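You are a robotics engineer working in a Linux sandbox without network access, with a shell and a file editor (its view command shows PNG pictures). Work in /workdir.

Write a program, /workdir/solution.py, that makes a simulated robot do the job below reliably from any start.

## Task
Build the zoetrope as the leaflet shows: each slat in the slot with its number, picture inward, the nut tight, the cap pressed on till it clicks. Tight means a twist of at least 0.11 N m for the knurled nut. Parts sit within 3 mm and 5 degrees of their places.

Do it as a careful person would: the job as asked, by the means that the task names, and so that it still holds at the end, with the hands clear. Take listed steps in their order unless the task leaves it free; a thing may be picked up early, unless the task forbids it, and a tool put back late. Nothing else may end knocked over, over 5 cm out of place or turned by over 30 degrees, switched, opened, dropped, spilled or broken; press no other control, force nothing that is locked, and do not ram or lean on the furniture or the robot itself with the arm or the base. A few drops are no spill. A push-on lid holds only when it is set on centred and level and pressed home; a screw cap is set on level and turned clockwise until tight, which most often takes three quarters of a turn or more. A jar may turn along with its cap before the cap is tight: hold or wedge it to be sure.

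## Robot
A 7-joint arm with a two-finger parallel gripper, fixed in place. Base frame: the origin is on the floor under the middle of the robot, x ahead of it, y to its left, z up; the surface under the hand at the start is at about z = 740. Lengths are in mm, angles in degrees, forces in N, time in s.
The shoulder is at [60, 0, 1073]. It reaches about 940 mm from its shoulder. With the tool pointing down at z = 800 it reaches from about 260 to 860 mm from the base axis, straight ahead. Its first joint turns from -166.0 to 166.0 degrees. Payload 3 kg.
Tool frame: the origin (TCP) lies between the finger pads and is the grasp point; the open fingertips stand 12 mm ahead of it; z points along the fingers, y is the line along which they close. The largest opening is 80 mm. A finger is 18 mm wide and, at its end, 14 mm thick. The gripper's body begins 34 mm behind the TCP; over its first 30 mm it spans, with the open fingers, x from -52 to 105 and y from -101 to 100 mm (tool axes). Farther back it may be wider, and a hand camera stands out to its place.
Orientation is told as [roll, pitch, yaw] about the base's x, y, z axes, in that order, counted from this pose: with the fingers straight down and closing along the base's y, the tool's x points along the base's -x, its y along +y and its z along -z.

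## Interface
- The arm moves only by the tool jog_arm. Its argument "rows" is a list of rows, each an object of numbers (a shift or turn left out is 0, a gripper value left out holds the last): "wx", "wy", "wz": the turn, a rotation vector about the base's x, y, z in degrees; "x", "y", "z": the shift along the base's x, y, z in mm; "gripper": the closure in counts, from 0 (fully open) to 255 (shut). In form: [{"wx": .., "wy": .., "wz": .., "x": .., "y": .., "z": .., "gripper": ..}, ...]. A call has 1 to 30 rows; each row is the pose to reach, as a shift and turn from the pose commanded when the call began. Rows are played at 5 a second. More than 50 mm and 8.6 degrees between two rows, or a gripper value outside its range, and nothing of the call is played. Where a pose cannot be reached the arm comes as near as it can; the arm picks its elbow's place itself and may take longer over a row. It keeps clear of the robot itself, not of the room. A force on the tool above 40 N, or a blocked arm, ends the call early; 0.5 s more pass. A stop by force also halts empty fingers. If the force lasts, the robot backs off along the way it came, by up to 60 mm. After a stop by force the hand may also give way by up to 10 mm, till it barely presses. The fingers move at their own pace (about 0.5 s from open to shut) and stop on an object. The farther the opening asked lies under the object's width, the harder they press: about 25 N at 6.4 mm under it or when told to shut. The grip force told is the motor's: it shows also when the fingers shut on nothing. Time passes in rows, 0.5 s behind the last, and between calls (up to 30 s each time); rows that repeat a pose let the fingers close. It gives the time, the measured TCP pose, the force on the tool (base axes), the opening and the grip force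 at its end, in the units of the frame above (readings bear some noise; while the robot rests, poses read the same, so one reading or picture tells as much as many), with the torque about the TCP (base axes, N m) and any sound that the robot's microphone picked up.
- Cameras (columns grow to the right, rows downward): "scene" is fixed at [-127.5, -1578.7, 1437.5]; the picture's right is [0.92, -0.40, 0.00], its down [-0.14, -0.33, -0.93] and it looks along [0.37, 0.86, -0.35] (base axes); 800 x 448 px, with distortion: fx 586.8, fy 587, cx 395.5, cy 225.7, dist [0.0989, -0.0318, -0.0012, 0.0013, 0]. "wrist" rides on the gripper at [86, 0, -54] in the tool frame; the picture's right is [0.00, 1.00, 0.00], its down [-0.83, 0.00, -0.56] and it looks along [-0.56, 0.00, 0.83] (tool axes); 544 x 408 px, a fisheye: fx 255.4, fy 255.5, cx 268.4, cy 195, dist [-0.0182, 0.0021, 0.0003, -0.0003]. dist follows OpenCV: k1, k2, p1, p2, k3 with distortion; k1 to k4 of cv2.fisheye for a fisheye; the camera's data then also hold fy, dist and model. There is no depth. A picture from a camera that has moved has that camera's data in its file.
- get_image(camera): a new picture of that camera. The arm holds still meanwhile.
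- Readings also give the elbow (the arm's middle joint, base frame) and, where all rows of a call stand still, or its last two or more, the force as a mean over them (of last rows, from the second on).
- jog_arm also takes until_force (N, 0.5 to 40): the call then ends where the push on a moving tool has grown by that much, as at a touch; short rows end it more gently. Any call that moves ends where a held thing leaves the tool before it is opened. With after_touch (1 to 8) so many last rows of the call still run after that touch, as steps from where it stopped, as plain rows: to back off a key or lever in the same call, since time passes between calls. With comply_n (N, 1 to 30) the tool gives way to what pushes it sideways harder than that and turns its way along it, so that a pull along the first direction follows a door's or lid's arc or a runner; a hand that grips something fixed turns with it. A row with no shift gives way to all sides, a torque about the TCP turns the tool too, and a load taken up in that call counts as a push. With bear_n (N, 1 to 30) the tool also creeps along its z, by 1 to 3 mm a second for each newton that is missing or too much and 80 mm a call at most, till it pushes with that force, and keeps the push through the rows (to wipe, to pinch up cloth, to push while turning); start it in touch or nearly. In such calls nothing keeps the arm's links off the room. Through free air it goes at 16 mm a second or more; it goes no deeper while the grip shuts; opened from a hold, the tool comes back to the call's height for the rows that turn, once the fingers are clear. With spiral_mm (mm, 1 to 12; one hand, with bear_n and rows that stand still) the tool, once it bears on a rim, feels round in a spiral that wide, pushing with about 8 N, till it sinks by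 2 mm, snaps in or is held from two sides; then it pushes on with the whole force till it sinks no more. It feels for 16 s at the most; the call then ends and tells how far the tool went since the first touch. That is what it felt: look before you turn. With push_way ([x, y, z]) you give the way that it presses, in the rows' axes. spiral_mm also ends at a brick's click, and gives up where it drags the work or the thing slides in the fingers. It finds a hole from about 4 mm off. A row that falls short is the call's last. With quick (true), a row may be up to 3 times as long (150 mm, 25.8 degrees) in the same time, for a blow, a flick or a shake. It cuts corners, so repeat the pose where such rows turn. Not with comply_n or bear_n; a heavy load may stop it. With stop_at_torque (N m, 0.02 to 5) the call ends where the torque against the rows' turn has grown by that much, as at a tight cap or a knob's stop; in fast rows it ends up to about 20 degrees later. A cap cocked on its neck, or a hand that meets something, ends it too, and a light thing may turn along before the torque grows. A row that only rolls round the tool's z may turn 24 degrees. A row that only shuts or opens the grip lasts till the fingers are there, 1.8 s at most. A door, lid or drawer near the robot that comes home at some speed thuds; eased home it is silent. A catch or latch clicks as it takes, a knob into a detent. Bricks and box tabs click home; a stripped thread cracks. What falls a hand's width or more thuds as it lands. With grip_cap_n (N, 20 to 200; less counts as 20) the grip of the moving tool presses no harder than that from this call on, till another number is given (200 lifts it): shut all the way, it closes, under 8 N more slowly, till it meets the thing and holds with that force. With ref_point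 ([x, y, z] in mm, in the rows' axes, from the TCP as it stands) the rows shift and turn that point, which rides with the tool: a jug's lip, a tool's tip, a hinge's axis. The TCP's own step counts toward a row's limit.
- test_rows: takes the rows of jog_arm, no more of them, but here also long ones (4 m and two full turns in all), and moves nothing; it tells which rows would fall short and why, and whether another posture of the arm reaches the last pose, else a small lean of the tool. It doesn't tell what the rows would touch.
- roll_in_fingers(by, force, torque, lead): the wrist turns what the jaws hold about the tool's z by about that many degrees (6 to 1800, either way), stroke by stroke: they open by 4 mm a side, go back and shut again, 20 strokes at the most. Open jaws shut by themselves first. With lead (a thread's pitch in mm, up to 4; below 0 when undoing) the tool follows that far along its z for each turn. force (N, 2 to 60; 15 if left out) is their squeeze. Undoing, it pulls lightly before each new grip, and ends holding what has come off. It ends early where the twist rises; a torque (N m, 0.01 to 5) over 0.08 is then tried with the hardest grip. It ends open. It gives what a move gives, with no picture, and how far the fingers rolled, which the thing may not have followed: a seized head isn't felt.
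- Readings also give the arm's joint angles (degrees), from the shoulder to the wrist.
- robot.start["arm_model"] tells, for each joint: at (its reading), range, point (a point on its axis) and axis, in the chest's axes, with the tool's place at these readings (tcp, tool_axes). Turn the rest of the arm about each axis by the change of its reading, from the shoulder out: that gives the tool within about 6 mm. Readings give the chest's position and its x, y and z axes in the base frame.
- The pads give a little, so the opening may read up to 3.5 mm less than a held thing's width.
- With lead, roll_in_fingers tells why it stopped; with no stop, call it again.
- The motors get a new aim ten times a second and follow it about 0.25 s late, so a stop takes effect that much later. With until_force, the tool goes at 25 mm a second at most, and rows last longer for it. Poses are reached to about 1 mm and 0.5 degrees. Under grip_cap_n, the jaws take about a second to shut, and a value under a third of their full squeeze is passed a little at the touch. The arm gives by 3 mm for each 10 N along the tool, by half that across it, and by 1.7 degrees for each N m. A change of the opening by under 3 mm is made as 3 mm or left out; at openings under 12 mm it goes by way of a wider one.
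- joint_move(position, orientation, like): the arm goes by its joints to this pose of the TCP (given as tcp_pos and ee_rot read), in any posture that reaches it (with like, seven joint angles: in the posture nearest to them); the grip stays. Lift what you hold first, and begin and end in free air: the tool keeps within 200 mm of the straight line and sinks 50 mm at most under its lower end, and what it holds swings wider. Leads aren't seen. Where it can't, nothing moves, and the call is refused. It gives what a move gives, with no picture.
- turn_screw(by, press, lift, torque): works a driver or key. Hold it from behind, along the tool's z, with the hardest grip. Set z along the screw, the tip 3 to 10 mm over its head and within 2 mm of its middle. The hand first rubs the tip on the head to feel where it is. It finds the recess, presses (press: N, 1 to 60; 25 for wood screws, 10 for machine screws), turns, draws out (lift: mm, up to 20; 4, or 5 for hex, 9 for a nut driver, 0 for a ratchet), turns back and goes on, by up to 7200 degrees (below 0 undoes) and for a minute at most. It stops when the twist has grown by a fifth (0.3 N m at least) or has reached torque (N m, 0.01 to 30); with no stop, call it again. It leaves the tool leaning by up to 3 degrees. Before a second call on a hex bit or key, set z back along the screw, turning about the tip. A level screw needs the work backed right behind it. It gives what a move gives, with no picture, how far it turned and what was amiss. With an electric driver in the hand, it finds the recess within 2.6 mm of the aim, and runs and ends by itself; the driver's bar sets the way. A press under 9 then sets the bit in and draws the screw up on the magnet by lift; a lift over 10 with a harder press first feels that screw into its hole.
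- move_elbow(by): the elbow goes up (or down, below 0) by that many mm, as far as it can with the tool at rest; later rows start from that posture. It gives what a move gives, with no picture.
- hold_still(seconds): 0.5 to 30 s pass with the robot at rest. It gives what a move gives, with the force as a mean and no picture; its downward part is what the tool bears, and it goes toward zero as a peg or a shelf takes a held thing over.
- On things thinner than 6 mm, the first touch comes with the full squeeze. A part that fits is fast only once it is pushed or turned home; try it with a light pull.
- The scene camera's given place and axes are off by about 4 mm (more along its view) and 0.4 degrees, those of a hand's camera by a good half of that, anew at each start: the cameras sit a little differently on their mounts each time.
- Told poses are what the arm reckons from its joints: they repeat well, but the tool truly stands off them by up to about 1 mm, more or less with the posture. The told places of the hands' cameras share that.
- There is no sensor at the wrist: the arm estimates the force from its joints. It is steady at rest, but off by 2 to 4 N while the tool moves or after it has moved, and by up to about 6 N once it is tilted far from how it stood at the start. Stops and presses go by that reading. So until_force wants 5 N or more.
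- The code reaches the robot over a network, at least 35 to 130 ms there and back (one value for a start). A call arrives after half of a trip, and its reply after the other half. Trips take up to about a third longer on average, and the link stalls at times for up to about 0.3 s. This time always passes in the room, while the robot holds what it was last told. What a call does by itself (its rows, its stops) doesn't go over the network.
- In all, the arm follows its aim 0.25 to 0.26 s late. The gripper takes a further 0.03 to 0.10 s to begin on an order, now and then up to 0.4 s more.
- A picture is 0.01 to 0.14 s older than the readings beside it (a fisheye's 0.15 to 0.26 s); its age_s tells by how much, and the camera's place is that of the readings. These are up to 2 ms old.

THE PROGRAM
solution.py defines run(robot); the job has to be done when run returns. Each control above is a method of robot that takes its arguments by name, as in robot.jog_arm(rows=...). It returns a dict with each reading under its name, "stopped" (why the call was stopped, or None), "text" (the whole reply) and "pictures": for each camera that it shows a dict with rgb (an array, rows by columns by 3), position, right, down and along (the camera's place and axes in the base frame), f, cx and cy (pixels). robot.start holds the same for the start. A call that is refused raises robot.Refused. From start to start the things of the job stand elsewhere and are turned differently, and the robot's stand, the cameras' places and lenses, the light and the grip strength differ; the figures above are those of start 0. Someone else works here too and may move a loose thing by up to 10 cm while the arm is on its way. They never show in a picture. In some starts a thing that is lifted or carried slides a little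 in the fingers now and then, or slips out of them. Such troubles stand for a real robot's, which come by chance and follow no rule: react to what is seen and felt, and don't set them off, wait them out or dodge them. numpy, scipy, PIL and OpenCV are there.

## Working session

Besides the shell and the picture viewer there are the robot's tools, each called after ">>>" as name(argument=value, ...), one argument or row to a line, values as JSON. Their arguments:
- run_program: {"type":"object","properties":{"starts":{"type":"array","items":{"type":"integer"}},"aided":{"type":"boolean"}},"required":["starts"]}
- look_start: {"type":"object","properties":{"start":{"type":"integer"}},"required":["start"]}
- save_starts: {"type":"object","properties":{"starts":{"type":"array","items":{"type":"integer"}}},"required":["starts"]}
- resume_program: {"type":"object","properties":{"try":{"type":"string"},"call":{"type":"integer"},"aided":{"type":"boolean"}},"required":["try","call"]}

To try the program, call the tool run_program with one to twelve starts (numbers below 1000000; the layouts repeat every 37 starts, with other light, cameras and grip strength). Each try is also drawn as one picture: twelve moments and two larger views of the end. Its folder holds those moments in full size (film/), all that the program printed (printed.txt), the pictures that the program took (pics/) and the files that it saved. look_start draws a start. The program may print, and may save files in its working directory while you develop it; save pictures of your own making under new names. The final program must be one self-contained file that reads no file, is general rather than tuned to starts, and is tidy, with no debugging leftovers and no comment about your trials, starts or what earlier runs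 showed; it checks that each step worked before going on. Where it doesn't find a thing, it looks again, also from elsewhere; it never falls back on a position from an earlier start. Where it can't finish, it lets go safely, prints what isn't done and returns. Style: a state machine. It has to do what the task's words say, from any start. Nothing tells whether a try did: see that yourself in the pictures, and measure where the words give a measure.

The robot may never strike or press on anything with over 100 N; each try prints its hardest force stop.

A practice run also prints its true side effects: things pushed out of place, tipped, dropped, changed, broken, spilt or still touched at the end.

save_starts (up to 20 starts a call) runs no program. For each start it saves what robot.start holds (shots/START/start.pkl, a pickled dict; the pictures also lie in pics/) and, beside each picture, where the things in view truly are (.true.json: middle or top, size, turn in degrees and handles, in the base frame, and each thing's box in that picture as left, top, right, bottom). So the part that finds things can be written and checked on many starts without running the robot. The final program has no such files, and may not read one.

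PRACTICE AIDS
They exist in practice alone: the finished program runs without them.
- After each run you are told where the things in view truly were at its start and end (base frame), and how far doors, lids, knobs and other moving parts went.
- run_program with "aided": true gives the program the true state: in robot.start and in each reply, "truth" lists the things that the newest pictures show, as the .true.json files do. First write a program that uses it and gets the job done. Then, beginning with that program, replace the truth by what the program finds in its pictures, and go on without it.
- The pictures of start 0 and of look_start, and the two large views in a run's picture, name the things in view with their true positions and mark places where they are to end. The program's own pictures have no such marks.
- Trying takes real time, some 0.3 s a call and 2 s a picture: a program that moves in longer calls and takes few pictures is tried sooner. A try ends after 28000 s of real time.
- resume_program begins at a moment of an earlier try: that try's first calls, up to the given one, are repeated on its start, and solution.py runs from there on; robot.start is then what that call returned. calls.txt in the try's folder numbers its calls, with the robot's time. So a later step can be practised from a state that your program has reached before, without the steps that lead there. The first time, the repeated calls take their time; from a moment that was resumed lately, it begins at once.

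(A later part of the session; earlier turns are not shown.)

```bash
cd /workdir && cat src/20_view.py src/30_arm.py src/40_calib.py src/50_edges.py
```

```text
# ---------------------------------------------------------------- pictures

@dataclass
class Shot:
    """A picture of the wrist camera, with the tool's pose and opening."""
    picture: dict
    tool: Pose
    gap: float


class View:
    """A shot with the camera's errors taken out: its mount's shift and turn, and a bias of its told place."""

    def __init__(self, shot, errors):
        picture = shot.picture
        axes = np.stack([picture["right"], picture["down"], picture["along"]], 1)
        self.shot = shot
        self.origin = np.asarray(picture["position"], float) + axes @ errors[:3] - errors[6:9]
        self.axes = axes @ turn(errors[3:6])
        self.focal = np.array([picture["f"], picture["fy"]])
        self.middle = np.array([picture["cx"], picture["cy"]])

    @cached_property
    def rgb(self):
        return self.shot.picture["rgb"].astype(np.float32)

    def _stretch(self, angle):
        k, s = self.shot.picture["dist"], angle * angle
        return 1 + s * (k[0] + s * (k[1] + s * (k[2] + s * k[3])))

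    def pixels(self, points):
        local = (np.asarray(points, float) - self.origin) @ self.axes
        off = np.hypot(local[..., 0], local[..., 1]) + 1e-9
        angle = np.arctan2(off, local[..., 2])
        return self.middle + self.focal * local[..., :2] * (angle * self._stretch(angle) / off)[..., None]

    def rays(self, pixels):
        flat = (np.asarray(pixels, float) - self.middle) / self.focal
        bent = np.hypot(flat[..., 0], flat[..., 1]) + 1e-12
        angle = bent
        for _ in range(5):
            angle = bent / self._stretch(angle)
        local = np.concatenate([flat * (np.sin(angle) / bent)[..., None], np.cos(angle)[..., None]], -1)
        return local @ self.axes.T

    def on_level(self, pixels, z):
        rays = self.rays(pixels)
        return self.origin + rays * ((z - self.origin[2]) / rays[..., 2])[..., None]

    def behind_hand(self, points):
        """Which points the palm or a finger hides."""
        eye = self.shot.tool.local(self.origin)
        x, y, z = np.moveaxis((points - self.origin) @ self.shot.tool.axes, -1, 0)
        front = (eye[0] - 9) / np.maximum(-x, 1e-6)
        back = np.minimum(front * (eye[0] + 9) / (eye[0] - 9), 1)
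        depth, half = eye[2] + front * z, self.shot.gap / 2
        finger = ((depth < 14) & (abs(eye[1] + back * y) > half - 1.5)
                  & (abs(eye[1] + front * y) < half + 17 + 0.75 * np.clip(-2 - depth, 0, 18)))
        return (front < 1) & (finger | (depth < -29))

    def sample(self, points, image=None):
        """The colours at these points, and which of them are in sight."""
        pixels = self.pixels(points)
        grid = pixels.astype(np.float32).reshape(-1, pixels.shape[-2], 2)
        image = self.rgb if image is None else image
        values = cv2.remap(image, grid, None, cv2.INTER_LINEAR, borderMode=cv2.BORDER_REPLICATE)
        shown = ((pixels > 1) & (pixels < np.array(image.shape[1::-1]) - 2)).all(-1)
        shown &= np.linalg.norm((pixels - self.middle) / self.focal, axis=-1) < 1.05
        return values.reshape(pixels.shape[:-1] + image.shape[2:]), shown & ~self.behind_hand(points)


def level_grid(centre, z, half, step):
    """Points of a level square; rows run along x and columns along y."""
    ticks = np.arange(-round(half / step), round(half / step) + 1) * step
    x, y = np.meshgrid(centre[0] + ticks, centre[1] + ticks, indexing="ij")
    return np.stack([x, y, np.full_like(x, z, float)], -1)


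def blur(image, sigma):
    return cv2.GaussianBlur(image, (0, 0), sigma)


# ---------------------------------------------------------------- the arm

class Chain:
    """The arm's kinematics, from the model that the robot tells at the start."""

    def __init__(self, start):
        model = start["arm_model"]
        chest = Pose(np.array(start["chest position"], float), np.array(start["chest axes"], float).T)
        self.rest = np.array(model["at"], float)
        self.limits = np.array(model["range"], float)
        self.points = chest.world(np.array(model["point"], float))
        self.axes = unit(np.array(model["axis"], float) @ chest.axes.T)
        self.tool = chest.carry(Pose(np.array(model["tcp"], float), np.array(model["tool_axes"], float).T))
        self.shoulder = self.points[1]
        self.cross = np.array([np.cross(np.eye(3), axis) for axis in self.axes])

    def forward(self, joints):
        """The tool's pose, and each joint's point and axis."""
        spin, shift = np.eye(3), np.zeros(3)
        points, axes = np.empty((7, 3)), np.empty((7, 3))
        for i, a in enumerate(np.radians(joints - self.rest)):
            points[i], axes[i] = spin @ self.points[i] + shift, spin @ self.axes[i]
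            k = self.cross[i]
            spin = spin @ (np.eye(3) + np.sin(a) * k + (1 - np.cos(a)) * k @ k)
            shift = points[i] - spin @ self.points[i]
        return Pose(spin @ self.tool.place + shift, spin @ self.tool.axes), points, axes

    def azimuth(self, point):
        return bearing_of(point - self.shoulder)

    def polar(self, reach, azimuth, z):
        return at(self.shoulder + reach * heading(azimuth), z)

    def spans(self, pose):
        """Whether the wrist of this pose lies within the stretched arm's length."""
        x, y, z = pose.local(self.shoulder) + 207 * UP
        return np.hypot(z, np.hypot(x, y) - 88) < 717.5

    def solve(self, pose, near=None):
        """Elbow-up joint angles for a pose, or None if it is out of reach."""
        if not self.spans(pose):
            return None
        if near is None:
            azimuth = self.azimuth(pose.world(-207 * UP))
            near = [azimuth, 20, 0, 110, 0, 45, wrap(azimuth - bearing_of(pose.axes[:, 1]) + 135) - 45]
        joints = np.array(near, float)
        for _ in range(40):
            tool, points, pivots = self.forward(joints)
            miss = np.r_[pose.place - tool.place, 200 * np.radians(turn_between(tool.axes, pose.axes)),
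                         -30 * np.radians(joints[2])]
            if np.linalg.norm(miss[:6]) < 0.3 and abs(miss[6]) < 3:
                break
            slope = np.vstack([np.cross(pivots, tool.place - points).T, 200 * pivots.T, 30 * np.eye(7)[2]])
            step = np.degrees(np.linalg.solve(slope.T @ slope + 20 * np.eye(7), slope.T @ miss))
            joints += step * min(1.0, 25 / (np.abs(step).max() + 1e-9))
            joints[3] = max(joints[3], 33.0)
        else:
            return None
        margin = np.array([50, 4, 4, 1, 4, 4, 5])
        inside = (joints > self.limits[:, 0] + margin) & (joints < self.limits[:, 1] - margin)
        return joints if inside.all() else None


class Arm:
    """Moves in absolute poses: tool is the pose last read, aim the pose last commanded."""

    def __init__(self, robot):
        self.robot = robot
        self.chain = Chain(robot.start)
        self.errors = np.zeros(9)
        self.heard = ""
        self._note(robot.start)
        self.aim = self.tool

    def _note(self, reply):
        roll, lean, yaw = reply["ee_rot"]
        self.reply = reply
        self.tool = Pose(np.array(reply["tcp_pos"], float), tool_axes(yaw, lean, roll))
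        self.joints = np.array(reply["joint angles"], float)
        self.moment = np.array(reply["moment"], float)
        self.gap = float(reply["finger_gap"])
        self.heard += "".join(line for line in reply.get("text", "").splitlines() if line.startswith("heard"))
        return reply

    def _ask(self, control, **arguments):
        try:
            return self._note(getattr(self.robot, control)(**arguments))
        except self.robot.Refused as refusal:
            raise Setback(f"{control} was refused: {refusal}") from refusal

    def call(self, control, **arguments):
        """A control that leaves the commanded pose where the tool ends up."""
        self._ask(control, **arguments)
        self.aim = self.tool
        return self.reply

    def play(self, poses, opening=None, **options):
        """Plays poses as rows; tells whether all of them were reached."""
        for first in range(0, len(poses), 30):
            rows = []
            for pose in poses[first:first + 30]:
                values = np.r_[pose.place - self.aim.place, turn_between(self.aim.axes, pose.axes)]
                rows.append(dict(zip(("x", "y", "z", "wx", "wy", "wz"), map(float, values))))
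                if opening is not None:
                    rows[-1]["gripper"] = int(round(255 * (1 - min(opening, 80) / 80)))
            reply = self._ask("jog_arm", rows=rows, **options)
            if reply["stopped"] or "out of reach" in reply["text"]:
                self.aim = self.tool
                return False
            self.aim = Pose(pose.place, pose.axes)
        return True

    def follow(self, poses, opening=None):
        """Plays poses through which nothing should be in the way."""
        if not self.play(poses, opening):
            raise Setback(f"a move ended early: {self.reply['stopped'] or 'out of reach'}")

    def rows_to(self, goal, step=25.0, swing=6.0, rest=0):
        """A straight way, of at most step mm and swing degrees a row, with rows of rest at its end."""
        shift, spin = goal.place - self.aim.place, turn_between(self.aim.axes, goal.axes)
        count = int(max(1, np.ceil(np.linalg.norm(shift) / step), np.ceil(np.linalg.norm(spin) / swing)))
        shares = [i / count for i in range(1, count + 1)] + [1.0] * rest
        return [Pose(self.aim.place + s * shift, turn(s * spin) @ self.aim.axes) for s in shares]

    def line(self, goal, opening=None, **pace):
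        self.follow(self.rows_to(goal, **pace), opening)

    def lift(self, by, **pace):
        self.line(self.aim.raised(by), **pace)

    def feel(self, goal, force, step=2.0):
        """Goes towards a pose; tells whether it met something on the way."""
        return not self.play(self.rows_to(goal, step=step), until_force=force)

    def fingers(self, opening, rows=3):
        self.play([self.aim] * rows, opening)

    def swing_to(self, goal, joints):
        """A move by the joints, which also sets the elbow right."""
        angles = Rotation.from_matrix(goal.axes @ TOOL_DOWN).as_euler("xyz", degrees=True)
        reply = self.call("joint_move", position=[float(v) for v in goal.place],
                          orientation=[float(v) for v in angles], like=[float(v) for v in joints])
        if reply["stopped"] or np.linalg.norm(self.tool.place - goal.place) > 6:
            raise Setback(f"a swing ended early: {reply['stopped'] or 'out of reach'}")
        self.aim = Pose(goal.place, goal.axes)

    def settle(self, seconds=0.5):
        self._ask("hold_still", seconds=seconds)

    def look(self):
        self.settle()
        picture = self.robot.get_image(camera="wrist")["pictures"]["wrist"]
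        return View(Shot(picture, self.tool, self.gap), self.errors)


# ---------------------------------------------------------------- camera calibration

def match_patches(views, centre, z, half, search, ring):
    """Pairs of pixels that show the same mark on a level ring round the centre."""
    grid = level_grid(centre, z, half, 1.0)
    radius = np.hypot(grid[..., 0] - centre[0], grid[..., 1] - centre[1])
    patch, margin = 12, 13 + search
    usable = (radius > ring[0]) & (radius < ring[1])
    usable &= np.pad(np.ones(np.array(radius.shape) - 2 * margin, bool), margin)
    plans, seen = [], []
    for view in views:
        plan, shown = view.sample(grid, np.log(view.rgb.mean(2) + 8))
        shown &= np.linalg.norm(grid - view.origin, axis=-1) < 1.7 * (view.origin[2] - z)
        plans.append(blur(plan, 1.2) - blur(plan, 5))
        seen.append(usable & (cv2.erode(shown.astype(np.uint8), np.ones((25, 25))) > 0))
    pairs = []
    for a, plan in enumerate(plans):
        corners = cv2.goodFeaturesToTrack(plan, 80, 0.002, 14, mask=seen[a].astype(np.uint8), blockSize=7)
        for u, v in [] if corners is None else corners[:, 0].astype(int):
            mark = plan[v - patch:v + patch + 1, u - patch:u + patch + 1]
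            for b in (b for b in range(a + 1, len(plans)) if seen[b][v, u]):
                wide = patch + search
                fit = cv2.matchTemplate(plans[b][v - wide:v + wide + 1, u - wide:u + wide + 1], mark,
                                        cv2.TM_CCOEFF_NORMED)
                _, best, _, (j, i) = cv2.minMaxLoc(fit)
                if best < 0.75 or min(i, j) == 0 or max(i, j) == 2 * search:
                    continue
                n = fit[i - 1:i + 2, j - 1:j + 2]
                mixed = (n[2, 2] + n[0, 0] - n[2, 0] - n[0, 2]) / 4
                curve = np.array([[n[2, 1] + n[0, 1] - 2 * best, mixed], [mixed, n[1, 2] + n[1, 0] - 2 * best]])
                if np.linalg.eigvalsh(-curve)[0] < 0.02:
                    continue
                slope = np.array([n[2, 1] - n[0, 1], n[1, 2] - n[1, 0]]) / 2
                peak = np.array([i, j]) - search - np.linalg.solve(curve, slope)
                pairs.append((a, b, z, *views[a].pixels(grid[v, u]), *views[b].pixels(grid[v, u] + [*peak, 0])))
    return pairs


def place_bias(shots):
    """By how much the camera's told places stand off the arm's readings, level."""
    slopes = np.vstack([np.c_[np.eye(3)[:, :2], shot.tool.axes] for shot in shots])
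    offsets = np.concatenate([shot.picture["position"] - shot.tool.place for shot in shots])
    return np.r_[np.linalg.lstsq(slopes, offsets, rcond=None)[0][:2], 0]


def calibrate(shots, centre, table):
    """The camera's errors and the table's height that make these shots of the disk agree.

    Also tells the median disagreement that is left, in mm.
    """
    unknown, bias = np.zeros(9), place_bias(shots)
    spread = np.array([30, 30, 30, 3, 3, 3, 30, 10, 10.0])
    for search, scale in ((13, 1.0), (4, 0.3)):
        views = [View(shot, np.r_[unknown[:6], bias]) for shot in shots]
        level = table + unknown[6]
        pairs = np.array(match_patches(views, centre, level + Disk.FLOOR, 100, search, (35, 68))
                         + match_patches(views, centre, level, 230, search, (125, 260)))
        if len(pairs) < 100:
            return np.zeros(9), table, np.inf
        heights = pairs[:, 2] - level

        def spots(x, which, pixels):
            normal = np.array([x[7] / 1000, x[8] / 1000, 1])
            found = np.empty((len(pairs), 2))
            for k, shot in enumerate(shots):
                view, mine = View(shot, np.r_[x[:6], bias]), which == k
                rays = view.rays(pixels[mine])
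                depth = ((at(centre, table + x[6]) - view.origin) @ normal + heights[mine]) / (rays @ normal)
                found[mine] = (view.origin + rays * depth[:, None])[:, :2]
            return found

        def misfit(x):
            gaps = spots(x, pairs[:, 0], pairs[:, 3:5]) - spots(x, pairs[:, 1], pairs[:, 5:7])
            return np.r_[gaps.ravel(), x / spread]

        result = least_squares(misfit, unknown, loss="cauchy", f_scale=scale)
        unknown = result.x
    return np.r_[unknown[:6], bias], table + unknown[6], float(np.median(np.abs(result.fun)))


# ---------------------------------------------------------------- fitting outlines

def edge_offsets(view, points, normals, reach, lines):
    """How far along its normal each point's sharpest edge (or dark line) lies, and how sharp it is."""
    pixel = np.linalg.norm(points - view.origin, axis=1) / view.focal[0]
    count = int(np.ceil(3 * reach / pixel.min())) + 5
    ticks = np.arange(-count, count + 1) * pixel[:, None] / 3
    line = points[:, None] + ticks[..., None] * normals[:, None]
    along = (unit(np.cross(normals, points - view.origin)) * pixel[:, None])[:, None]
    colours, shown = view.sample(line)
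    colours = (colours + view.sample(line + along)[0] + view.sample(line - along)[0]) / 3
    if lines:
        bright = np.log(cv2.GaussianBlur(colours.max(2), (0, 0), 1.5, sigmaY=1e-3) + 10)
        sharp = (bright[:, 8:] + bright[:, :-8]) / 2 - bright[:, 4:-4]
    else:
        colours = cv2.GaussianBlur(colours, (0, 0), 1.5, sigmaY=1e-3)
        change = np.linalg.norm(colours[:, 5:-3] - colours[:, 3:-5], axis=2)
        sharp = change / (np.linalg.norm(colours, axis=2).mean(1, keepdims=True) + 10)
    ticks, each = ticks[:, 4:-4], np.arange(len(points))
    near = (abs(ticks) <= reach + pixel[:, None] / 2) & shown[:, :-8] & shown[:, 8:]
    peak = (sharp * near)[:, 1:-1].argmax(1) + 1
    before, top, after = (sharp[each, peak + k] for k in (-1, 0, 1))
    bend = np.minimum(before + after - 2 * top, -1e-9)
    offsets = ticks[each, peak] + pixel / 3 * np.clip((before - after) / (2 * bend), -1, 1)
    in_sight = near[:, count - 4]
    return offsets, np.where(in_sight & near[each, peak] & (top >= before) & (top >= after), top, 0.0), in_sight


def robust_solve(slopes, values, weights, scale, spread, expected):
    """Weighted least squares that lets go of outliers and keeps within a spread of what is expected."""
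    answer, stiff = np.zeros(slopes.shape[1]), (scale / spread) ** 2
    for width in (4, 2, 1, 1, 1):
        w = weights / (1 + ((values - slopes @ answer) / (width * scale)) ** 2) ** 2
        answer = np.linalg.solve((slopes.T * w) @ slopes + np.diag(stiff), (slopes.T * w) @ values + stiff * expected)
    return answer, values - slopes @ answer


@dataclass
class Fit:
    """A fitted pose, with masks (view by point) of the outline's points in sight and of those on an edge."""
    pose: Pose
    seen: np.ndarray
    met: np.ndarray

    def share(self, least=12):
        return self.met.sum() / max(self.seen.sum(), least)


# How far a fit may stray, along and about a thing's own axes.
SLIDING = np.array([10, 10, 0.01, 0.01, 0.01, 0.01])
TURNING = np.array([10, 10, 0.01, 0.01, 0.01, 6])
FREE = np.array([10, 10, 10, 8, 8, 6.0])


def fit_outline(views, outline, start, spread, reach, lines=False):
    """Moves a thing's outline from a starting pose onto the edges in the pictures."""
    x, pose = np.zeros(6), start
    slack = 0.3 + min(np.linalg.norm(view.origin - start.place) for view in views) / 350
    for reach in np.maximum(reach / np.array([1, 2, 4, 8]), 1.6 * slack):
        slopes, values, weights, seen = [], [], [], []
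        for view in views:
            eye = pose.local(view.origin)
            points, tangents, shows = outline(eye)
            normals = unit(np.cross(tangents, points - eye))
            offsets, sharp, in_sight = edge_offsets(view, pose.world(points), normals @ pose.axes.T, reach, lines)
            slopes.append(np.c_[normals, np.radians(np.cross(points, normals))])
            values.append(offsets)
            weights.append(np.clip(sharp / (0.15 if lines else 0.08), 0, 1) ** 2 * shows)
            seen.append(in_sight & shows)
        slopes, values, weights = map(np.concatenate, (slopes, values, weights))
        step, left = robust_solve(slopes, values, weights, reach / 4, spread, -x)
        x = x + step
        pose = start.carry(Pose(x[:3], turn(x[3:])))
    return Fit(pose, np.array(seen), ((weights > 0.1) & (abs(left) < slack)).reshape(len(views), -1))


def slat_lean(views, slot):
    """How far a slat in the drum leans outward, by the top edge of its white panel; nan where it is not seen."""
    leans = np.arange(-6.5, 6.6, 0.25)
    edge = lattice(Slat.THICK / 2, np.r_[-17:-10:2, 11:18:2], Slat.PANEL_TOP)
    bands = edge + np.array([-2.6, -1.0, 1.0, 2.6])[:, None, None] * UP
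    points = slot.world(np.einsum("lij,bpj->lbpi", turn(-leans[:, None] * SIDE), bands))
    total, weight = 0.0, 0.0
    for view in views:
        squareness = unit(slot.local(view.origin) - edge.mean(0))[0]
        colours, shown = view.sample(points)
        bright = np.log(colours.min(-1) + 10).mean(-1)
        contrast = bright[:, :2].mean(1) - bright[:, 2:].mean(1)
        if squareness > 0.25 and shown.all() and contrast.max() > 0.4:
            total, weight = total + squareness * leans[contrast.argmax()], weight + squareness
    return total / weight if weight else np.nan
```

```bash
cd /workdir && cat src_old/60_survey.py src_old/70_bench.py src_old/75_pilot.py src_old/78_scout.py
```

```text
# ---------------------------------------------------------------- finding things

TINTS = {"wood": (0.0, 0.0), "brown": (0.29, -0.09), "grey": (-0.18, -0.40), "green": (-0.53, -0.26),
         "red": (0.70, -0.28), "brass": (0.07, 0.55)}


def tone_of(colours):
    """Red over green, green over blue, and brightness, all as logarithms."""
    r, g, b = np.moveaxis(np.log(colours + 4), -1, 0)
    return np.stack([r - g, g - b, g], -1)


def wood_tone(views, centre, table):
    ring = at(centre, table) + np.array([115, 125, 135])[:, None, None] * heading(np.arange(0, 360, 5.0))
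    return np.median(np.concatenate([tone_of(c[shown]) for c, shown in (view.sample(ring) for view in views)]), 0)


def likeness(tone, tint):
    """How much a tone, told against the bench's wood, looks like a tint and like no other."""
    near = {name: np.exp(-((tone[..., 0] - a) ** 2 + (tone[..., 1] - b) ** 2) / (0.008 + 0.09 * (a * a + b * b)))
            for name, (a, b) in TINTS.items()}
    return near[tint] / (sum(near.values()) + 0.03)


def ring_mean(image, step, inner, outer, twist=0):
    """The mean over a ring round each point, optionally unwinding a phase that goes round with it."""
    x, y = np.mgrid[-int(outer / step):int(outer / step) + 1, -int(outer / step):int(outer / step) + 1] * step
    kernel = ((np.hypot(x, y) >= inner) & (np.hypot(x, y) <= outer)).astype(float)
    if twist:
        return fftconvolve(image, kernel * np.exp(1j * twist * np.arctan2(-y, -x)) / kernel.sum(), "same")
    return cv2.filter2D(image.astype(np.float32), -1, kernel / kernel.sum())


class Plan:
    """What several views show on one level of a square of the bench."""

    def __init__(self, views, centre, z, half, step, wood=np.zeros(3)):
        self.grid, self.step, self.wood = level_grid(centre, z, half, step), step, wood.astype(np.float32)
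        self.colours, self.weights = [], []
        for view in views:
            colours, shown = view.sample(self.grid)
            steep = unit(view.origin - self.grid)[..., 2]
            self.colours.append(colours)
            self.weights.append((shown * np.clip(steep - 0.4, 0, 1) ** 2).astype(np.float32))

    def mean(self, measure):
        """The views' weighted mean of a measure of colour."""
        return sum(w * measure(c) for c, w in zip(self.colours, self.weights)) / (sum(self.weights) + 0.01)

    def tint(self, name):
        return self.mean(lambda colours: likeness(tone_of(colours) - self.wood, name))

    def darker(self, than):
        return self.mean(lambda colours: np.clip((self.wood[2] - than - np.log(colours.max(-1) + 4)) / 0.4, 0, 1))

    def bare(self):
        """Where some view shows the bench's wood."""
        return np.max([(w > 0) * likeness(tone_of(c) - self.wood, "wood") for c, w in zip(self.colours, self.weights)], 0)

    def within(self, place, radius):
        return np.hypot(self.grid[..., 0] - place[0], self.grid[..., 1] - place[1]) < radius

    def peaks(self, score, least, spacing, most=4):
        """The cells where a score is best, best first."""
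        score, found = score.copy(), []
        while len(found) < most and score.max() > least:
            found.append(np.unravel_index(score.argmax(), score.shape))
            score[self.within(self.grid[found[-1]], spacing)] = least
        return found

    def match(self, layers, facings):
        """How well each cell matches a pattern of boxes at best, and with which facing.

        A layer is an image with its boxes: weight, depth from and to, width from and to.
        """
        reach = int(max(np.abs(boxes)[:, 1:].max() for _, boxes in layers) * 1.1 / self.step)
        x, y = np.mgrid[-reach:reach + 1, -reach:reach + 1] * self.step
        scores = np.zeros((len(facings), *self.grid.shape[:2]), np.float32)
        for score, (c, s, _) in zip(scores, heading(facings)):
            u, v = c * x + s * y, c * y - s * x
            for image, boxes in layers:
                masks = [(weight, (u >= u0) & (u <= u1) & (v >= v0) & (v <= v1)) for weight, u0, u1, v0, v1 in boxes]
                score += cv2.filter2D(image.astype(np.float32), -1, sum(w * m / m.sum() for w, m in masks))
        return scores.max(0), facings[scores.argmax(0)]


def rainbow(colours):
    """Hue as the angle of a complex number, and saturation as its size."""
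    return (colours @ np.exp(2j * np.pi * np.arange(3) / 3)) / (colours.sum(-1) + 20)


def spot_disk(plan):
    """Places where the disk's ring of hues shows, best first."""
    swirl = ring_mean(plan.mean(rainbow), plan.step, 28, 78, twist=1)
    return [plan.grid[cell] for cell in plan.peaks(abs(swirl), 0.12, 100, 2)]


def slot_one(views, centre):
    """The heading of slot 1 that fits the hues round the middle of the disk's floor best."""
    angles = np.arange(0, 360, 2.0)
    ring = centre + np.arange(36, 76, 6.0)[:, None, None] * heading(angles)
    hues = sum((rainbow(colours) * shown).sum(0) for colours, shown in (view.sample(ring) for view in views))
    sector = np.round((angles[:, None] - angles) / 30).astype(int) % 12
    return angles[(np.exp(-1j * np.radians(SLAT_HUES[sector])) @ hues).real.argmax()]


def spot_round(plan, tint, inner, outer, least, masked=False):
    """Places where a ring or disc of this tint stands out from what is round it, best first."""
    alike = plan.tint(tint)
    score = ring_mean(alike, plan.step, inner, 0.9 * outer) - ring_mean(alike, plan.step, outer + 6, outer + 18)
    return [plan.grid[cell] for cell in plan.peaks(np.where(masked, 0, score), least, max(outer, 25))]


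def spot_racks(plan, facing):
    """Rows of six black slat heads that face roughly this way, as middle and facing."""
    boxes = [(1 / 6, -3, 3, v - 18, v + 18) for v in (np.arange(6) - 2.5) * RACK_PITCH]
    boxes += [(-0.5, 14, 26, -150, 150), (-0.5, -26, -14, -150, 150), (-0.2, -3, 3, 164, 200), (-0.2, -3, 3, -200, -164)]
    score, facings = plan.match([(plan.darker(0.35), boxes)], facing + np.arange(-44, 45, 1.5))
    return [np.r_[plan.grid[cell], facings[cell]] for cell in plan.peaks(score, 0.15, 200)]


def spot_leaflet(plan, facing):
    """The middle of the leaflet's lower edge and its facing, by its pale patch with wood round it."""
    bare, half = plan.bare(), LEAFLET_WIDTH / 2
    pale = (1 - bare) * plan.tint("grey")
    score, facings = plan.match([(pale, [(1, -50, -2, -half, half)]),
                                 (bare, [(1, 2, 24, -half, half), (-1, -50, -2, -half, half),
                                         (0.5, -50, 10, half + 4, half + 30), (0.5, -50, 10, -half - 30, -half - 4)])],
                                facing + np.arange(-44, 45, 2.0))
    for cell in plan.peaks(score, 1.7, 200, 1):
        return np.r_[plan.grid[cell], facings[cell]]
    return None


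def slat_colour(views, slat):
    """The hue of the ball on a slat's picture, as by rainbow; 0 where no view faces it."""
    front = heading(slat[3])
    across, up = np.meshgrid(np.arange(-4, 4.1, 2), np.arange(PANEL_BOTTOM + 4, PANEL_TOP - 3, 1.5))
    points = slat[:3] + SLAT_THICK / 2 * front + across[..., None] * heading(slat[3] + 90) + up[..., None] * UP
    total, weight = 0j, 1e-3
    for view in views:
        facing = unit(view.origin - points[0, 0]) @ front
        colours, shown = view.sample(points)
        if facing > 0.2 and shown.all():
            hues = rainbow(colours).mean(1)
            order = np.argsort(abs(hues))
            total, weight = total + facing ** 2 * hues[order[-7:]].mean(), weight + facing ** 2
    return total / weight


# ---------------------------------------------------------------- what is known of the bench

def circle_points(centre, radius, z):
    return at(centre, z) + radius * heading(np.linspace(0, 360, int(radius) + 6, endpoint=False))


def panel_points(pose, depths, width, heights):
    """Rows of points across something that faces along pose[3], one for each depth and height."""
    across = np.linspace(-width / 2, width / 2, int(width / 8) + 2)[:, None] * heading(pose[3] + 90)
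    return np.concatenate([pose[:3] + d * heading(pose[3]) + h * UP + across
                           for d, h in np.broadcast(depths, heights)])


def slat_points(pose):
    return panel_points(pose, [[-SLAT_THICK / 2], [SLAT_THICK / 2]], SLAT_WIDTH, np.linspace(16, SLAT_HEIGHT, 9))


def slot_pose(drum, number, turned=0.0):
    """The pose of a slat in this slot of the drum, picture inward."""
    out = drum[3] + turned - 30 * (number - 1)
    return np.r_[drum[:3] + SLOT_RADIUS * heading(out), out + 180]


@dataclass
class Rack:
    """The middle of the slats' lower ends with the way they face, and each slot's number (0 when empty)."""
    pose: np.ndarray
    numbers: list

    def slot(self, index):
        return self.pose + np.r_[(index - 2.5) * RACK_PITCH * heading(self.pose[3] + 90), 0]

    def filled(self):
        return [index for index, number in enumerate(self.numbers) if number]


class Bench:
    """Where everything was seen last."""

    def __init__(self):
        self.table = 740.0
        self.wood = np.zeros(3)
        self.bare = None
        self.foot = None
        self.drum = None
        self.hoop = None
        self.leaflet = None
        self.loose = {}
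        self.racks = []
        self.stack = []
        self.seated = set()

    def stack_level(self, part):
        """The height at which a part's underside rests on the spindle."""
        return self.table + FOOT_TOP + sum(below.height for below in PARTS[:PARTS.index(part)])

    def slot(self, number, turned=0.0):
        return slot_pose(self.drum, number, turned)

    def rack_of(self, number):
        return next(((rack, rack.numbers.index(number)) for rack in self.racks if number in rack.numbers), None)

    def tallest(self):
        """The height of the highest thing but the leaflet."""
        return self.drum[2] + SLAT_HEIGHT if self.seated else self.table + SPINDLE_TOP + 10

    def solids(self, without=None):
        """Points on everything that stands on the bench, but for one part, slat number or "hoop"."""
        table, points = self.table, [np.zeros((1, 3))]
        if self.foot is not None:
            points += [circle_points(self.foot, r, table + z) for r, z in ((FOOT_RADIUS, 9), (45, 15), (22, FOOT_TOP))]
            points += [circle_points(self.foot, 9 if CAP in self.stack else 4, table + z)
                       for z in np.arange(SPINDLE_TOP + 9 * (CAP in self.stack), FOOT_TOP, -10)]
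        if self.drum is not None and without is not DISK:
            points += [circle_points(self.drum, r, self.drum[2] - DISK_FLOOR + z)
                       for r, z in ((DISK_RADIUS, DISK_RIM), (82, DISK_RIM), (DISK.radius, DISK.height))]
        if self.hoop is not None and without != "hoop":
            points += [circle_points(self.hoop, r, self.hoop[2]) for r in (HOOP_INNER, HOOP_SKIRT)]
        points += [circle_points(place, r, table + part.height) for part, place in self.loose.items()
                   if part is not without for r in (3, part.radius)]
        points += [slat_points(self.slot(number)) for number in self.seated if number != without]
        for rack in self.racks:
            points.append(panel_points(rack.pose, np.linspace(-RACK_WIDTH, RACK_WIDTH, 5) / 2, RACK_LENGTH,
                                       RACK_HEIGHT - RACK_FLOOR))
            points += [slat_points(rack.slot(index)) for index in rack.filled() if rack.numbers[index] != without]
        if self.leaflet is not None:
            heights = np.arange(0, LEAFLET_HEIGHT + 8, 10.0)
            points.append(panel_points(self.leaflet, -heights / np.tan(np.radians(LEAFLET_SLOPE)), LEAFLET_WIDTH, heights))
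            points.append(panel_points(self.leaflet, np.arange(-195, 0, 15), LEAFLET_WIDTH, 3))
        return np.concatenate(points)


# ---------------------------------------------------------------- moving clear of things

# Boxes in the tool frame, mirrored in y: x from and to, y from and to, z from and to.
HAND = np.array([[-19, 19, 0, 102, -55, -34], [-25, 25, 0, 102, -100, -55], [-31, 31, 0, 104, -158, -100],
                 [-53, 0, 0, 17, -86, -44], [73, 113, 0, 16, -95, -50], [0, 80, 0, 16, -104, -68]], float)
FINGERS = np.array([[-9, 9, 0, 14.5, -5, 12], [-10, 10, 0, 27, -34, -5]], float)


@dataclass
class Grip:
    """A pose of the tool with its opening, and how much it is disliked."""
    place: np.ndarray
    axes: np.ndarray
    opening: float
    cost: float = 0.0

    def raised(self, by):
        return Grip(self.place + by * UP, self.axes, self.opening, self.cost)


def box_distance(points, boxes):
    outside = np.maximum(np.maximum(boxes[:, 0::2] - points[:, None], points[:, None] - boxes[:, 1::2]), 0)
    return np.sqrt((outside ** 2).sum(-1).min(initial=1e6))


def cylinder_distance(points, origin, axis, start, end, radius):
    """The least distance of points from a cylinder that reaches from start to end along an axis."""
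    along = (points - origin) @ axis
    off = np.linalg.norm(points - origin - along[:, None] * axis, axis=1)
    return np.hypot(np.maximum(off - radius, 0), along - np.clip(along, start, end)).min(initial=1e3)


def box_depth(boxes, axes):
    """How far below the TCP the lowest corner of mirrored boxes lies."""
    return max(np.maximum(-axes[2] * low, -axes[2] * high).sum()
               for low, high in (([x0, -y1, z0], [x1, y1, z1]) for x0, x1, _, y1, z0, z1 in boxes))


def finger_boxes(opening):
    return FINGERS + np.array([0, 0, 1, 1, 0, 0]) * opening / 2


class Pilot:
    """Chooses poses that the arm reaches with room to spare, and takes it there over the top of things."""

    def __init__(self, arm, bench):
        self.arm, self.chain, self.bench = arm, arm.chain, bench
        self.load = None

    def room(self, grip, solids):
        """The hand's least distance from the bench and these points; the fingers may come a little nearer."""
        local = (solids[np.abs(solids - grip.place).max(1) < 220] - grip.place) @ grip.axes
        local[:, 1] = abs(local[:, 1])
        return min(box_distance(local, HAND), box_distance(local, finger_boxes(grip.opening)) + 4,
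                   grip.place[2] - box_depth(HAND, grip.axes) - self.bench.table)

    def link_room(self, joints, solids):
        """The least distance of the wrist and the forearm from these points."""
        tip, tool, points, pivots = self.chain.forward(joints)
        wrist = points[5]
        near = solids[solids[:, 2] > min(wrist[2], tip[2] + 100) - 100]
        return min(cylinder_distance(near, tip, tool[:, 2], -290, -105, 45),
                   cylinder_distance(near, wrist, pivots[5], -50, 135, 52),
                   cylinder_distance(near, wrist + 80 * pivots[5], pivots[4], -180, 0, 50),
                   cylinder_distance(near, wrist, pivots[4], -400, -100, 60))

    def reaches(self, grip, rises=(0,)):
        return all(self.chain.solve(grip.place + rise * UP, grip.axes) is not None for rise in rises)

    def choose(self, grips, without=None, rises=(0,)):
        """The least disliked grip that has room and can be reached at all these rises; None if there is none."""
        solids = self.bench.solids(without)
        rated = [(grip.cost + np.clip(25 - room, 0, 25) ** 2 / 8, index)
                 for index, grip in enumerate(grips) if (room := self.room(grip, solids)) > 4]
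        for _, index in sorted(rated):
            grip = grips[index]
            if self.reaches(grip, rises) and self.link_room(self.chain.solve(grip.place, grip.axes), solids) > 5:
                return grip
        return None

    def within_reach(self, place, axes):
        """The nearest place at this height and azimuth that the arm reaches; None if there is none."""
        inward = heading(self.chain.azimuth(place)) * np.sign(550 - apart(place, self.chain.shoulder))
        return next((place + shift * inward for shift in range(0, 200, 10)
                     if self.chain.solve(place + shift * inward, axes) is not None), None)

    def _climb(self, place, axes, height):
        """Places from here up to a height, straight above it as far as the arm's reach allows."""
        way = [np.array(place, float)]
        for z in np.linspace(place[2], height, int(np.ceil((height - place[2]) / 30)) + 1)[1:]:
            way.append(self.within_reach(at(way[-1], z), axes))
            if way[-1] is None:
                return None
        return way

    def _swing_is_clear(self, start, end, solids):
        tall = solids[solids[:, 2] > self.bench.table + 60]
        for joints in np.linspace(start, end, int(np.abs(end - start).max() / 4) + 2):
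            place, axes = self.chain.forward(joints)[:2]
            room = min(self.room(Grip(place, axes, 80), tall), self.link_room(joints, tall))
            if self.load is not None:
                load_axes, box = self.load
                room = min(room, box_distance((tall - place) @ axes @ load_axes, box))
            if room < 12:
                return False
        return True

    def _route(self, goal, without):
        """The way up, the joints to swing through and the way down."""
        arm, solids = self.arm, self.bench.solids(without)
        drop = 12 if self.load is None else -self.load[1][0, 4]
        lowest = max(self.bench.tallest() + drop + 16, arm.aim[2], goal.place[2])
        for height, via in product(np.arange(lowest, max(1100, lowest + 1), 40), (False, True)):
            up, down = self._climb(arm.aim, arm.aim_axes, height), self._climb(goal.place, goal.axes, height)
            if up is None or down is None:
                continue
            start, end = self.chain.solve(up[-1], arm.aim_axes, arm.joints), self.chain.solve(down[-1], goal.axes)
            if end is None:
                continue
            stops = [arm.joints if start is None else start, end]
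            if via:
                middle = (stops[0] + end) / 2
                stops.insert(1, np.r_[middle[0], -15, 0, 130, 0, 60, middle[6]])
            if all(self._swing_is_clear(a, b, solids) for a, b in zip(stops, stops[1:])):
                return up, stops, down[::-1]
        raise Setback("there is no clear way to the next pose")

    def travel(self, goal, without=None):
        """Goes up, swings across and comes down to a pose; empty fingers take its opening on the way."""
        arm = self.arm
        up, stops, down = self._route(goal, without)
        arm.follow([(place, arm.aim_axes) for place in up[1:]])
        if self.load is None and abs(arm.gap - goal.opening) > 3:
            arm.fingers(goal.opening, 1)
        legs = [joints for a, b in zip(stops, stops[1:])
                for joints in np.linspace(a, b, int(abs(b[0] - a[0]) / 60) + 2)[1:]]
        for joints in legs[:-1]:
            arm.swing_to(*self.chain.forward(joints)[:2], joints)
        arm.swing_to(down[0], goal.axes, legs[-1])
        arm.follow([(place, goal.axes) for place in down[1:]])


# ---------------------------------------------------------------- looking for things

# Turn from the azimuth, height above the bench, lean, and shift outward and to the left.
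CALIBRATION_POSES = [(-90, 250, 0, 0, 0), (-90, 165, 0, 30, -30), (0, 165, 0, 0, 50), (0, 190, 25, 75, -40),
                     (90, 165, 0, -30, -30), (90, 250, 0, 0, 60), (180, 165, 0, 0, 0), (90, 190, 22, 0, 60)]


class Scout:
    """Takes pictures, and enters what they show in the bench's model."""

    def __init__(self, arm, bench, pilot):
        self.arm, self.bench, self.pilot = arm, bench, pilot

    def look_from(self, place, axes):
        place = self.pilot.within_reach(place, axes)
        if place is None:
            raise Setback("a place to look from is out of reach")
        self.pilot.travel(Grip(place, axes, 80))
        return self.arm.look()

    def plan(self, views, centre, height, half, step):
        return Plan(views, centre, self.bench.table + height, half, step, self.bench.wood)

    def sweep(self, reach, azimuths, lean):
        chain, azimuths = self.arm.chain, np.unique(np.clip(azimuths, -105, 105))
        if abs(azimuths[-1] - self.arm.joints[0]) < abs(azimuths[0] - self.arm.joints[0]):
            azimuths = azimuths[::-1]
        return [self.look_from(chain.polar(reach, a, self.bench.table + 320), tool_axes(a, lean)) for a in azimuths]

    def calibrate_on_disk(self):
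        bench = self.bench
        azimuth, shots = self.arm.chain.azimuth(bench.drum[:3]), []
        for spin, height, lean, out, left in CALIBRATION_POSES:
            place = at(bench.drum, bench.table + height) + out * heading(azimuth) + left * heading(azimuth + 90)
            shots.append(self.look_from(place, tool_axes(azimuth + spin, lean)).shot)
        errors, table, left_over = calibrate(shots, bench.drum, bench.table)
        if left_over > 0.5:
            raise Setback("the pictures of the disk do not agree")
        self.arm.errors, bench.table = errors, table
        return [View(shot, errors) for shot in shots]

    def survey(self, shift):
        """Looks over the whole bench, sets the camera right, and finds the kit."""
        arm, bench = self.arm, self.bench
        views = self.sweep(400, np.arange(-105, 106, 35) + shift, 0)
        spots = spot_disk(self.plan(views, arm.chain.shoulder, DISK_FLOOR, 850, 4))
        if not spots:
            raise Setback("the disk does not show")
        bench.drum = np.r_[spots[0], 0]
        bench.wood = wood_tone(views, bench.drum, bench.table)
        near = self.calibrate_on_disk()
        views = [View(view.shot, arm.errors) for view in views]
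        if not (self.find_drum(near, 30) and self.find_foot(views, arm.chain.shoulder, 850)):
            raise Setback("the disk or the foot does not show")
        views += self.sweep(660, arm.chain.azimuth(bench.foot) + np.arange(-66, 67, 22) + shift / 2, 20)
        self.chart(views)

    def chart(self, views):
        bench = self.bench
        if not (self.find_foot(views, bench.foot, 110) and self.find_hoop(views, bench.foot, 700)):
            raise Setback("the foot or the hoop does not show")
        facing = bearing_of(bench.hoop - bench.drum[:3]) + 90
        facing += 180 * (heading(facing) @ (self.arm.chain.shoulder - bench.foot) < 0)
        low = self.plan(views, bench.foot, 2, 800, 4)
        bench.leaflet = spot_leaflet(low, facing)
        bench.bare = low.grid, cv2.distanceTransform((cv2.medianBlur(low.bare(), 5) > 0.5).astype(np.uint8),
                                                    cv2.DIST_L2, 5) * low.step
        if bench.leaflet is None or not self.find_racks(views, facing):
            raise Setback("the leaflet or a rack does not show")
        low, high = (self.plan(views, bench.foot, height, 750, 3) for height in (10, 30))
        for part in (COLUMN, BEARING, COLLAR, NUT, CAP):
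            self.find_part(part, views, high if part is COLUMN else low, least=0.25)

    def find_drum(self, views, half):
        """Finds the disk within this distance of where it was."""
        bench = self.bench
        last = at(bench.drum, (bench.stack_level(DISK) if DISK in bench.stack else bench.table) + DISK_FLOOR)
        for guess in [last] + spot_disk(Plan(views, last, last[2], half + 80, 2.0)):
            fit = fit_outline(views, partial(drum_outline, bench.seated), [*guess, slot_one(views, guess)],
                              [10, 10, 0.01, 10], 7, lines=True)
            self.fits = fit
            if fit.share(30) > 0.6 and abs(wrap(fit.x[3] - slot_one(views, fit.x[:3]))) < 10:
                bench.drum = fit.x
                return True
        return False

    def find_foot(self, views, centre, half):
        plan = self.plan(views, centre, FOOT_EDGE, half + FOOT_RADIUS, 3)
        for guess in spot_round(plan, "green", 0, FOOT_RADIUS, 0.4):
            fit = fit_outline(views, foot_outline, guess, [10, 10, 0.01], 7)
            if fit.share(30) > 0.4:
                self.bench.foot = fit.x
                return True
        return False

    def find_hoop(self, views, centre, half):
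        plan = self.plan(views, centre, HOOP_HEIGHT, half + HOOP_SKIRT, 3)
        for guess in spot_round(plan, "red", HOOP_INNER, HOOP_SKIRT + 8, 0.3):
            fit = fit_outline(views, hoop_outline, [*guess, 0, 0], [10, 10, 0.01, 0.01, 0.01], 7)
            if fit.share(40) > 0.3:
                self.bench.hoop = fit.x[:3]
                return True
        return False

    def find_racks(self, views, facing):
        """Finds both racks, and numbers their slats by the hues of the balls."""
        bench = self.bench
        fits = [fit_outline(views, partial(rack_outline, range(6)), np.r_[at(guess, bench.table + RACK_FLOOR), guess[3]],
                            [8, 8, 0.01, 3], 5)
                for guess in spot_racks(self.plan(views, bench.foot, RACK_FLOOR + SLAT_HEIGHT - 5, 600, 3), facing)]
        racks = [Rack(fit.x, []) for fit in sorted(fits, key=Fit.share)[-2:]]
        colours = np.array([slat_colour(views, rack.slot(index)) for rack in racks for index in range(6)])
        if len(colours) < 12 or abs(colours).min() < 0.08:
            return False
        off = abs(wrap(np.degrees(np.angle(colours))[:, None] - SLAT_HUES))
        slats, numbers = linear_sum_assignment(off ** 2)
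        if off[slats, numbers].max() > 25:
            return False
        bench.racks = [Rack(rack.pose, [int(n) + 1 for n in row]) for rack, row in zip(racks, numbers.reshape(2, 6))]
        return True

    def find_part(self, part, views, plan, least):
        """Finds a small part that stands on the bench, by its tint and then by its outline."""
        bench = self.bench
        masked = plan.within(bench.drum, DISK_RADIUS * (DISK not in bench.stack))
        masked |= plan.within(bench.hoop, HOOP_SKIRT + 4) & ~plan.within(bench.hoop, HOOP_INNER - 4)
        depth, side = ((plan.grid - bench.leaflet[:3]) @ heading(bench.leaflet[3] + a) for a in (0, 90))
        masked |= (depth < 0) & (abs(side) < LEAFLET_WIDTH / 2)
        fits = [fit_outline(views, partial(part_outline, part), [*at(guess, bench.table + part.height), 0, 0],
                            [10, 10, 0.01, 0.01, 0.01], 5)
                for guess in spot_round(plan, part.tint, part.hole, part.radius, 0.2, masked)]
        best = max(fits, key=Fit.share, default=None)
        self.fits = fits
        if best is None or best.share() < least:
            return False
        bench.loose[part] = best.x[:3]
        return True

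    def refind(self, thing, views, half):
        """Finds a part, the foot or the hoop within this distance of where it was."""
        bench = self.bench
        if thing is DISK:
            return self.find_drum(views, half)
        if thing == "foot":
            return self.find_foot(views, bench.foot, half)
        if thing == "hoop":
            return self.find_hoop(views, bench.hoop, half)
        plan = self.plan(views, bench.loose[thing], thing.height - 4, half + 2 * thing.radius, 3 if half > 60 else 1.5)
        return self.find_part(thing, views, plan, 0.35 if half > 60 else 0.5)

    def look_over(self, place, height, spins=(0, -120)):
        """Views from above a place, with the hand turned in several ways."""
        azimuth = self.arm.chain.azimuth(place)
        return [self.look_from(at(place, self.bench.table + height), tool_axes(azimuth - spin)) for spin in spins]

    def search(self, thing, place):
        """Looks for a thing from farther and farther up."""
        views = []
        for height, spins, half in ((230, (60, -120), 150), (320, (0, -90, -180), 350)):
            views += self.look_over(place, height, spins)
            if self.refind(thing, views, half):
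                return
        raise Lost(f"the {getattr(thing, 'name', thing)} is not where it was")

    def check_slat(self, view, number):
        """Measures a slat in its rack anew; None if it does not show there."""
        rack, index = self.bench.rack_of(number)
        fit = fit_outline([view], partial(rack_outline, rack.filled()), rack.pose, [5, 5, 0.01, 1], 5)
        own = fit_outline([view], slat_outline, Rack(fit.x, []).slot(index), [0.5, 0.5, 0.01, 0.3], 2)
        colour = slat_colour([view], own.x)
        self.fits = fit, own, colour
        if own.share() < 0.5 or abs(colour) < 0.08 or abs(wrap(np.degrees(np.angle(colour)) - SLAT_HUES[number - 1])) > 25:
            return None
        rack.pose = fit.x
        return own.x
```

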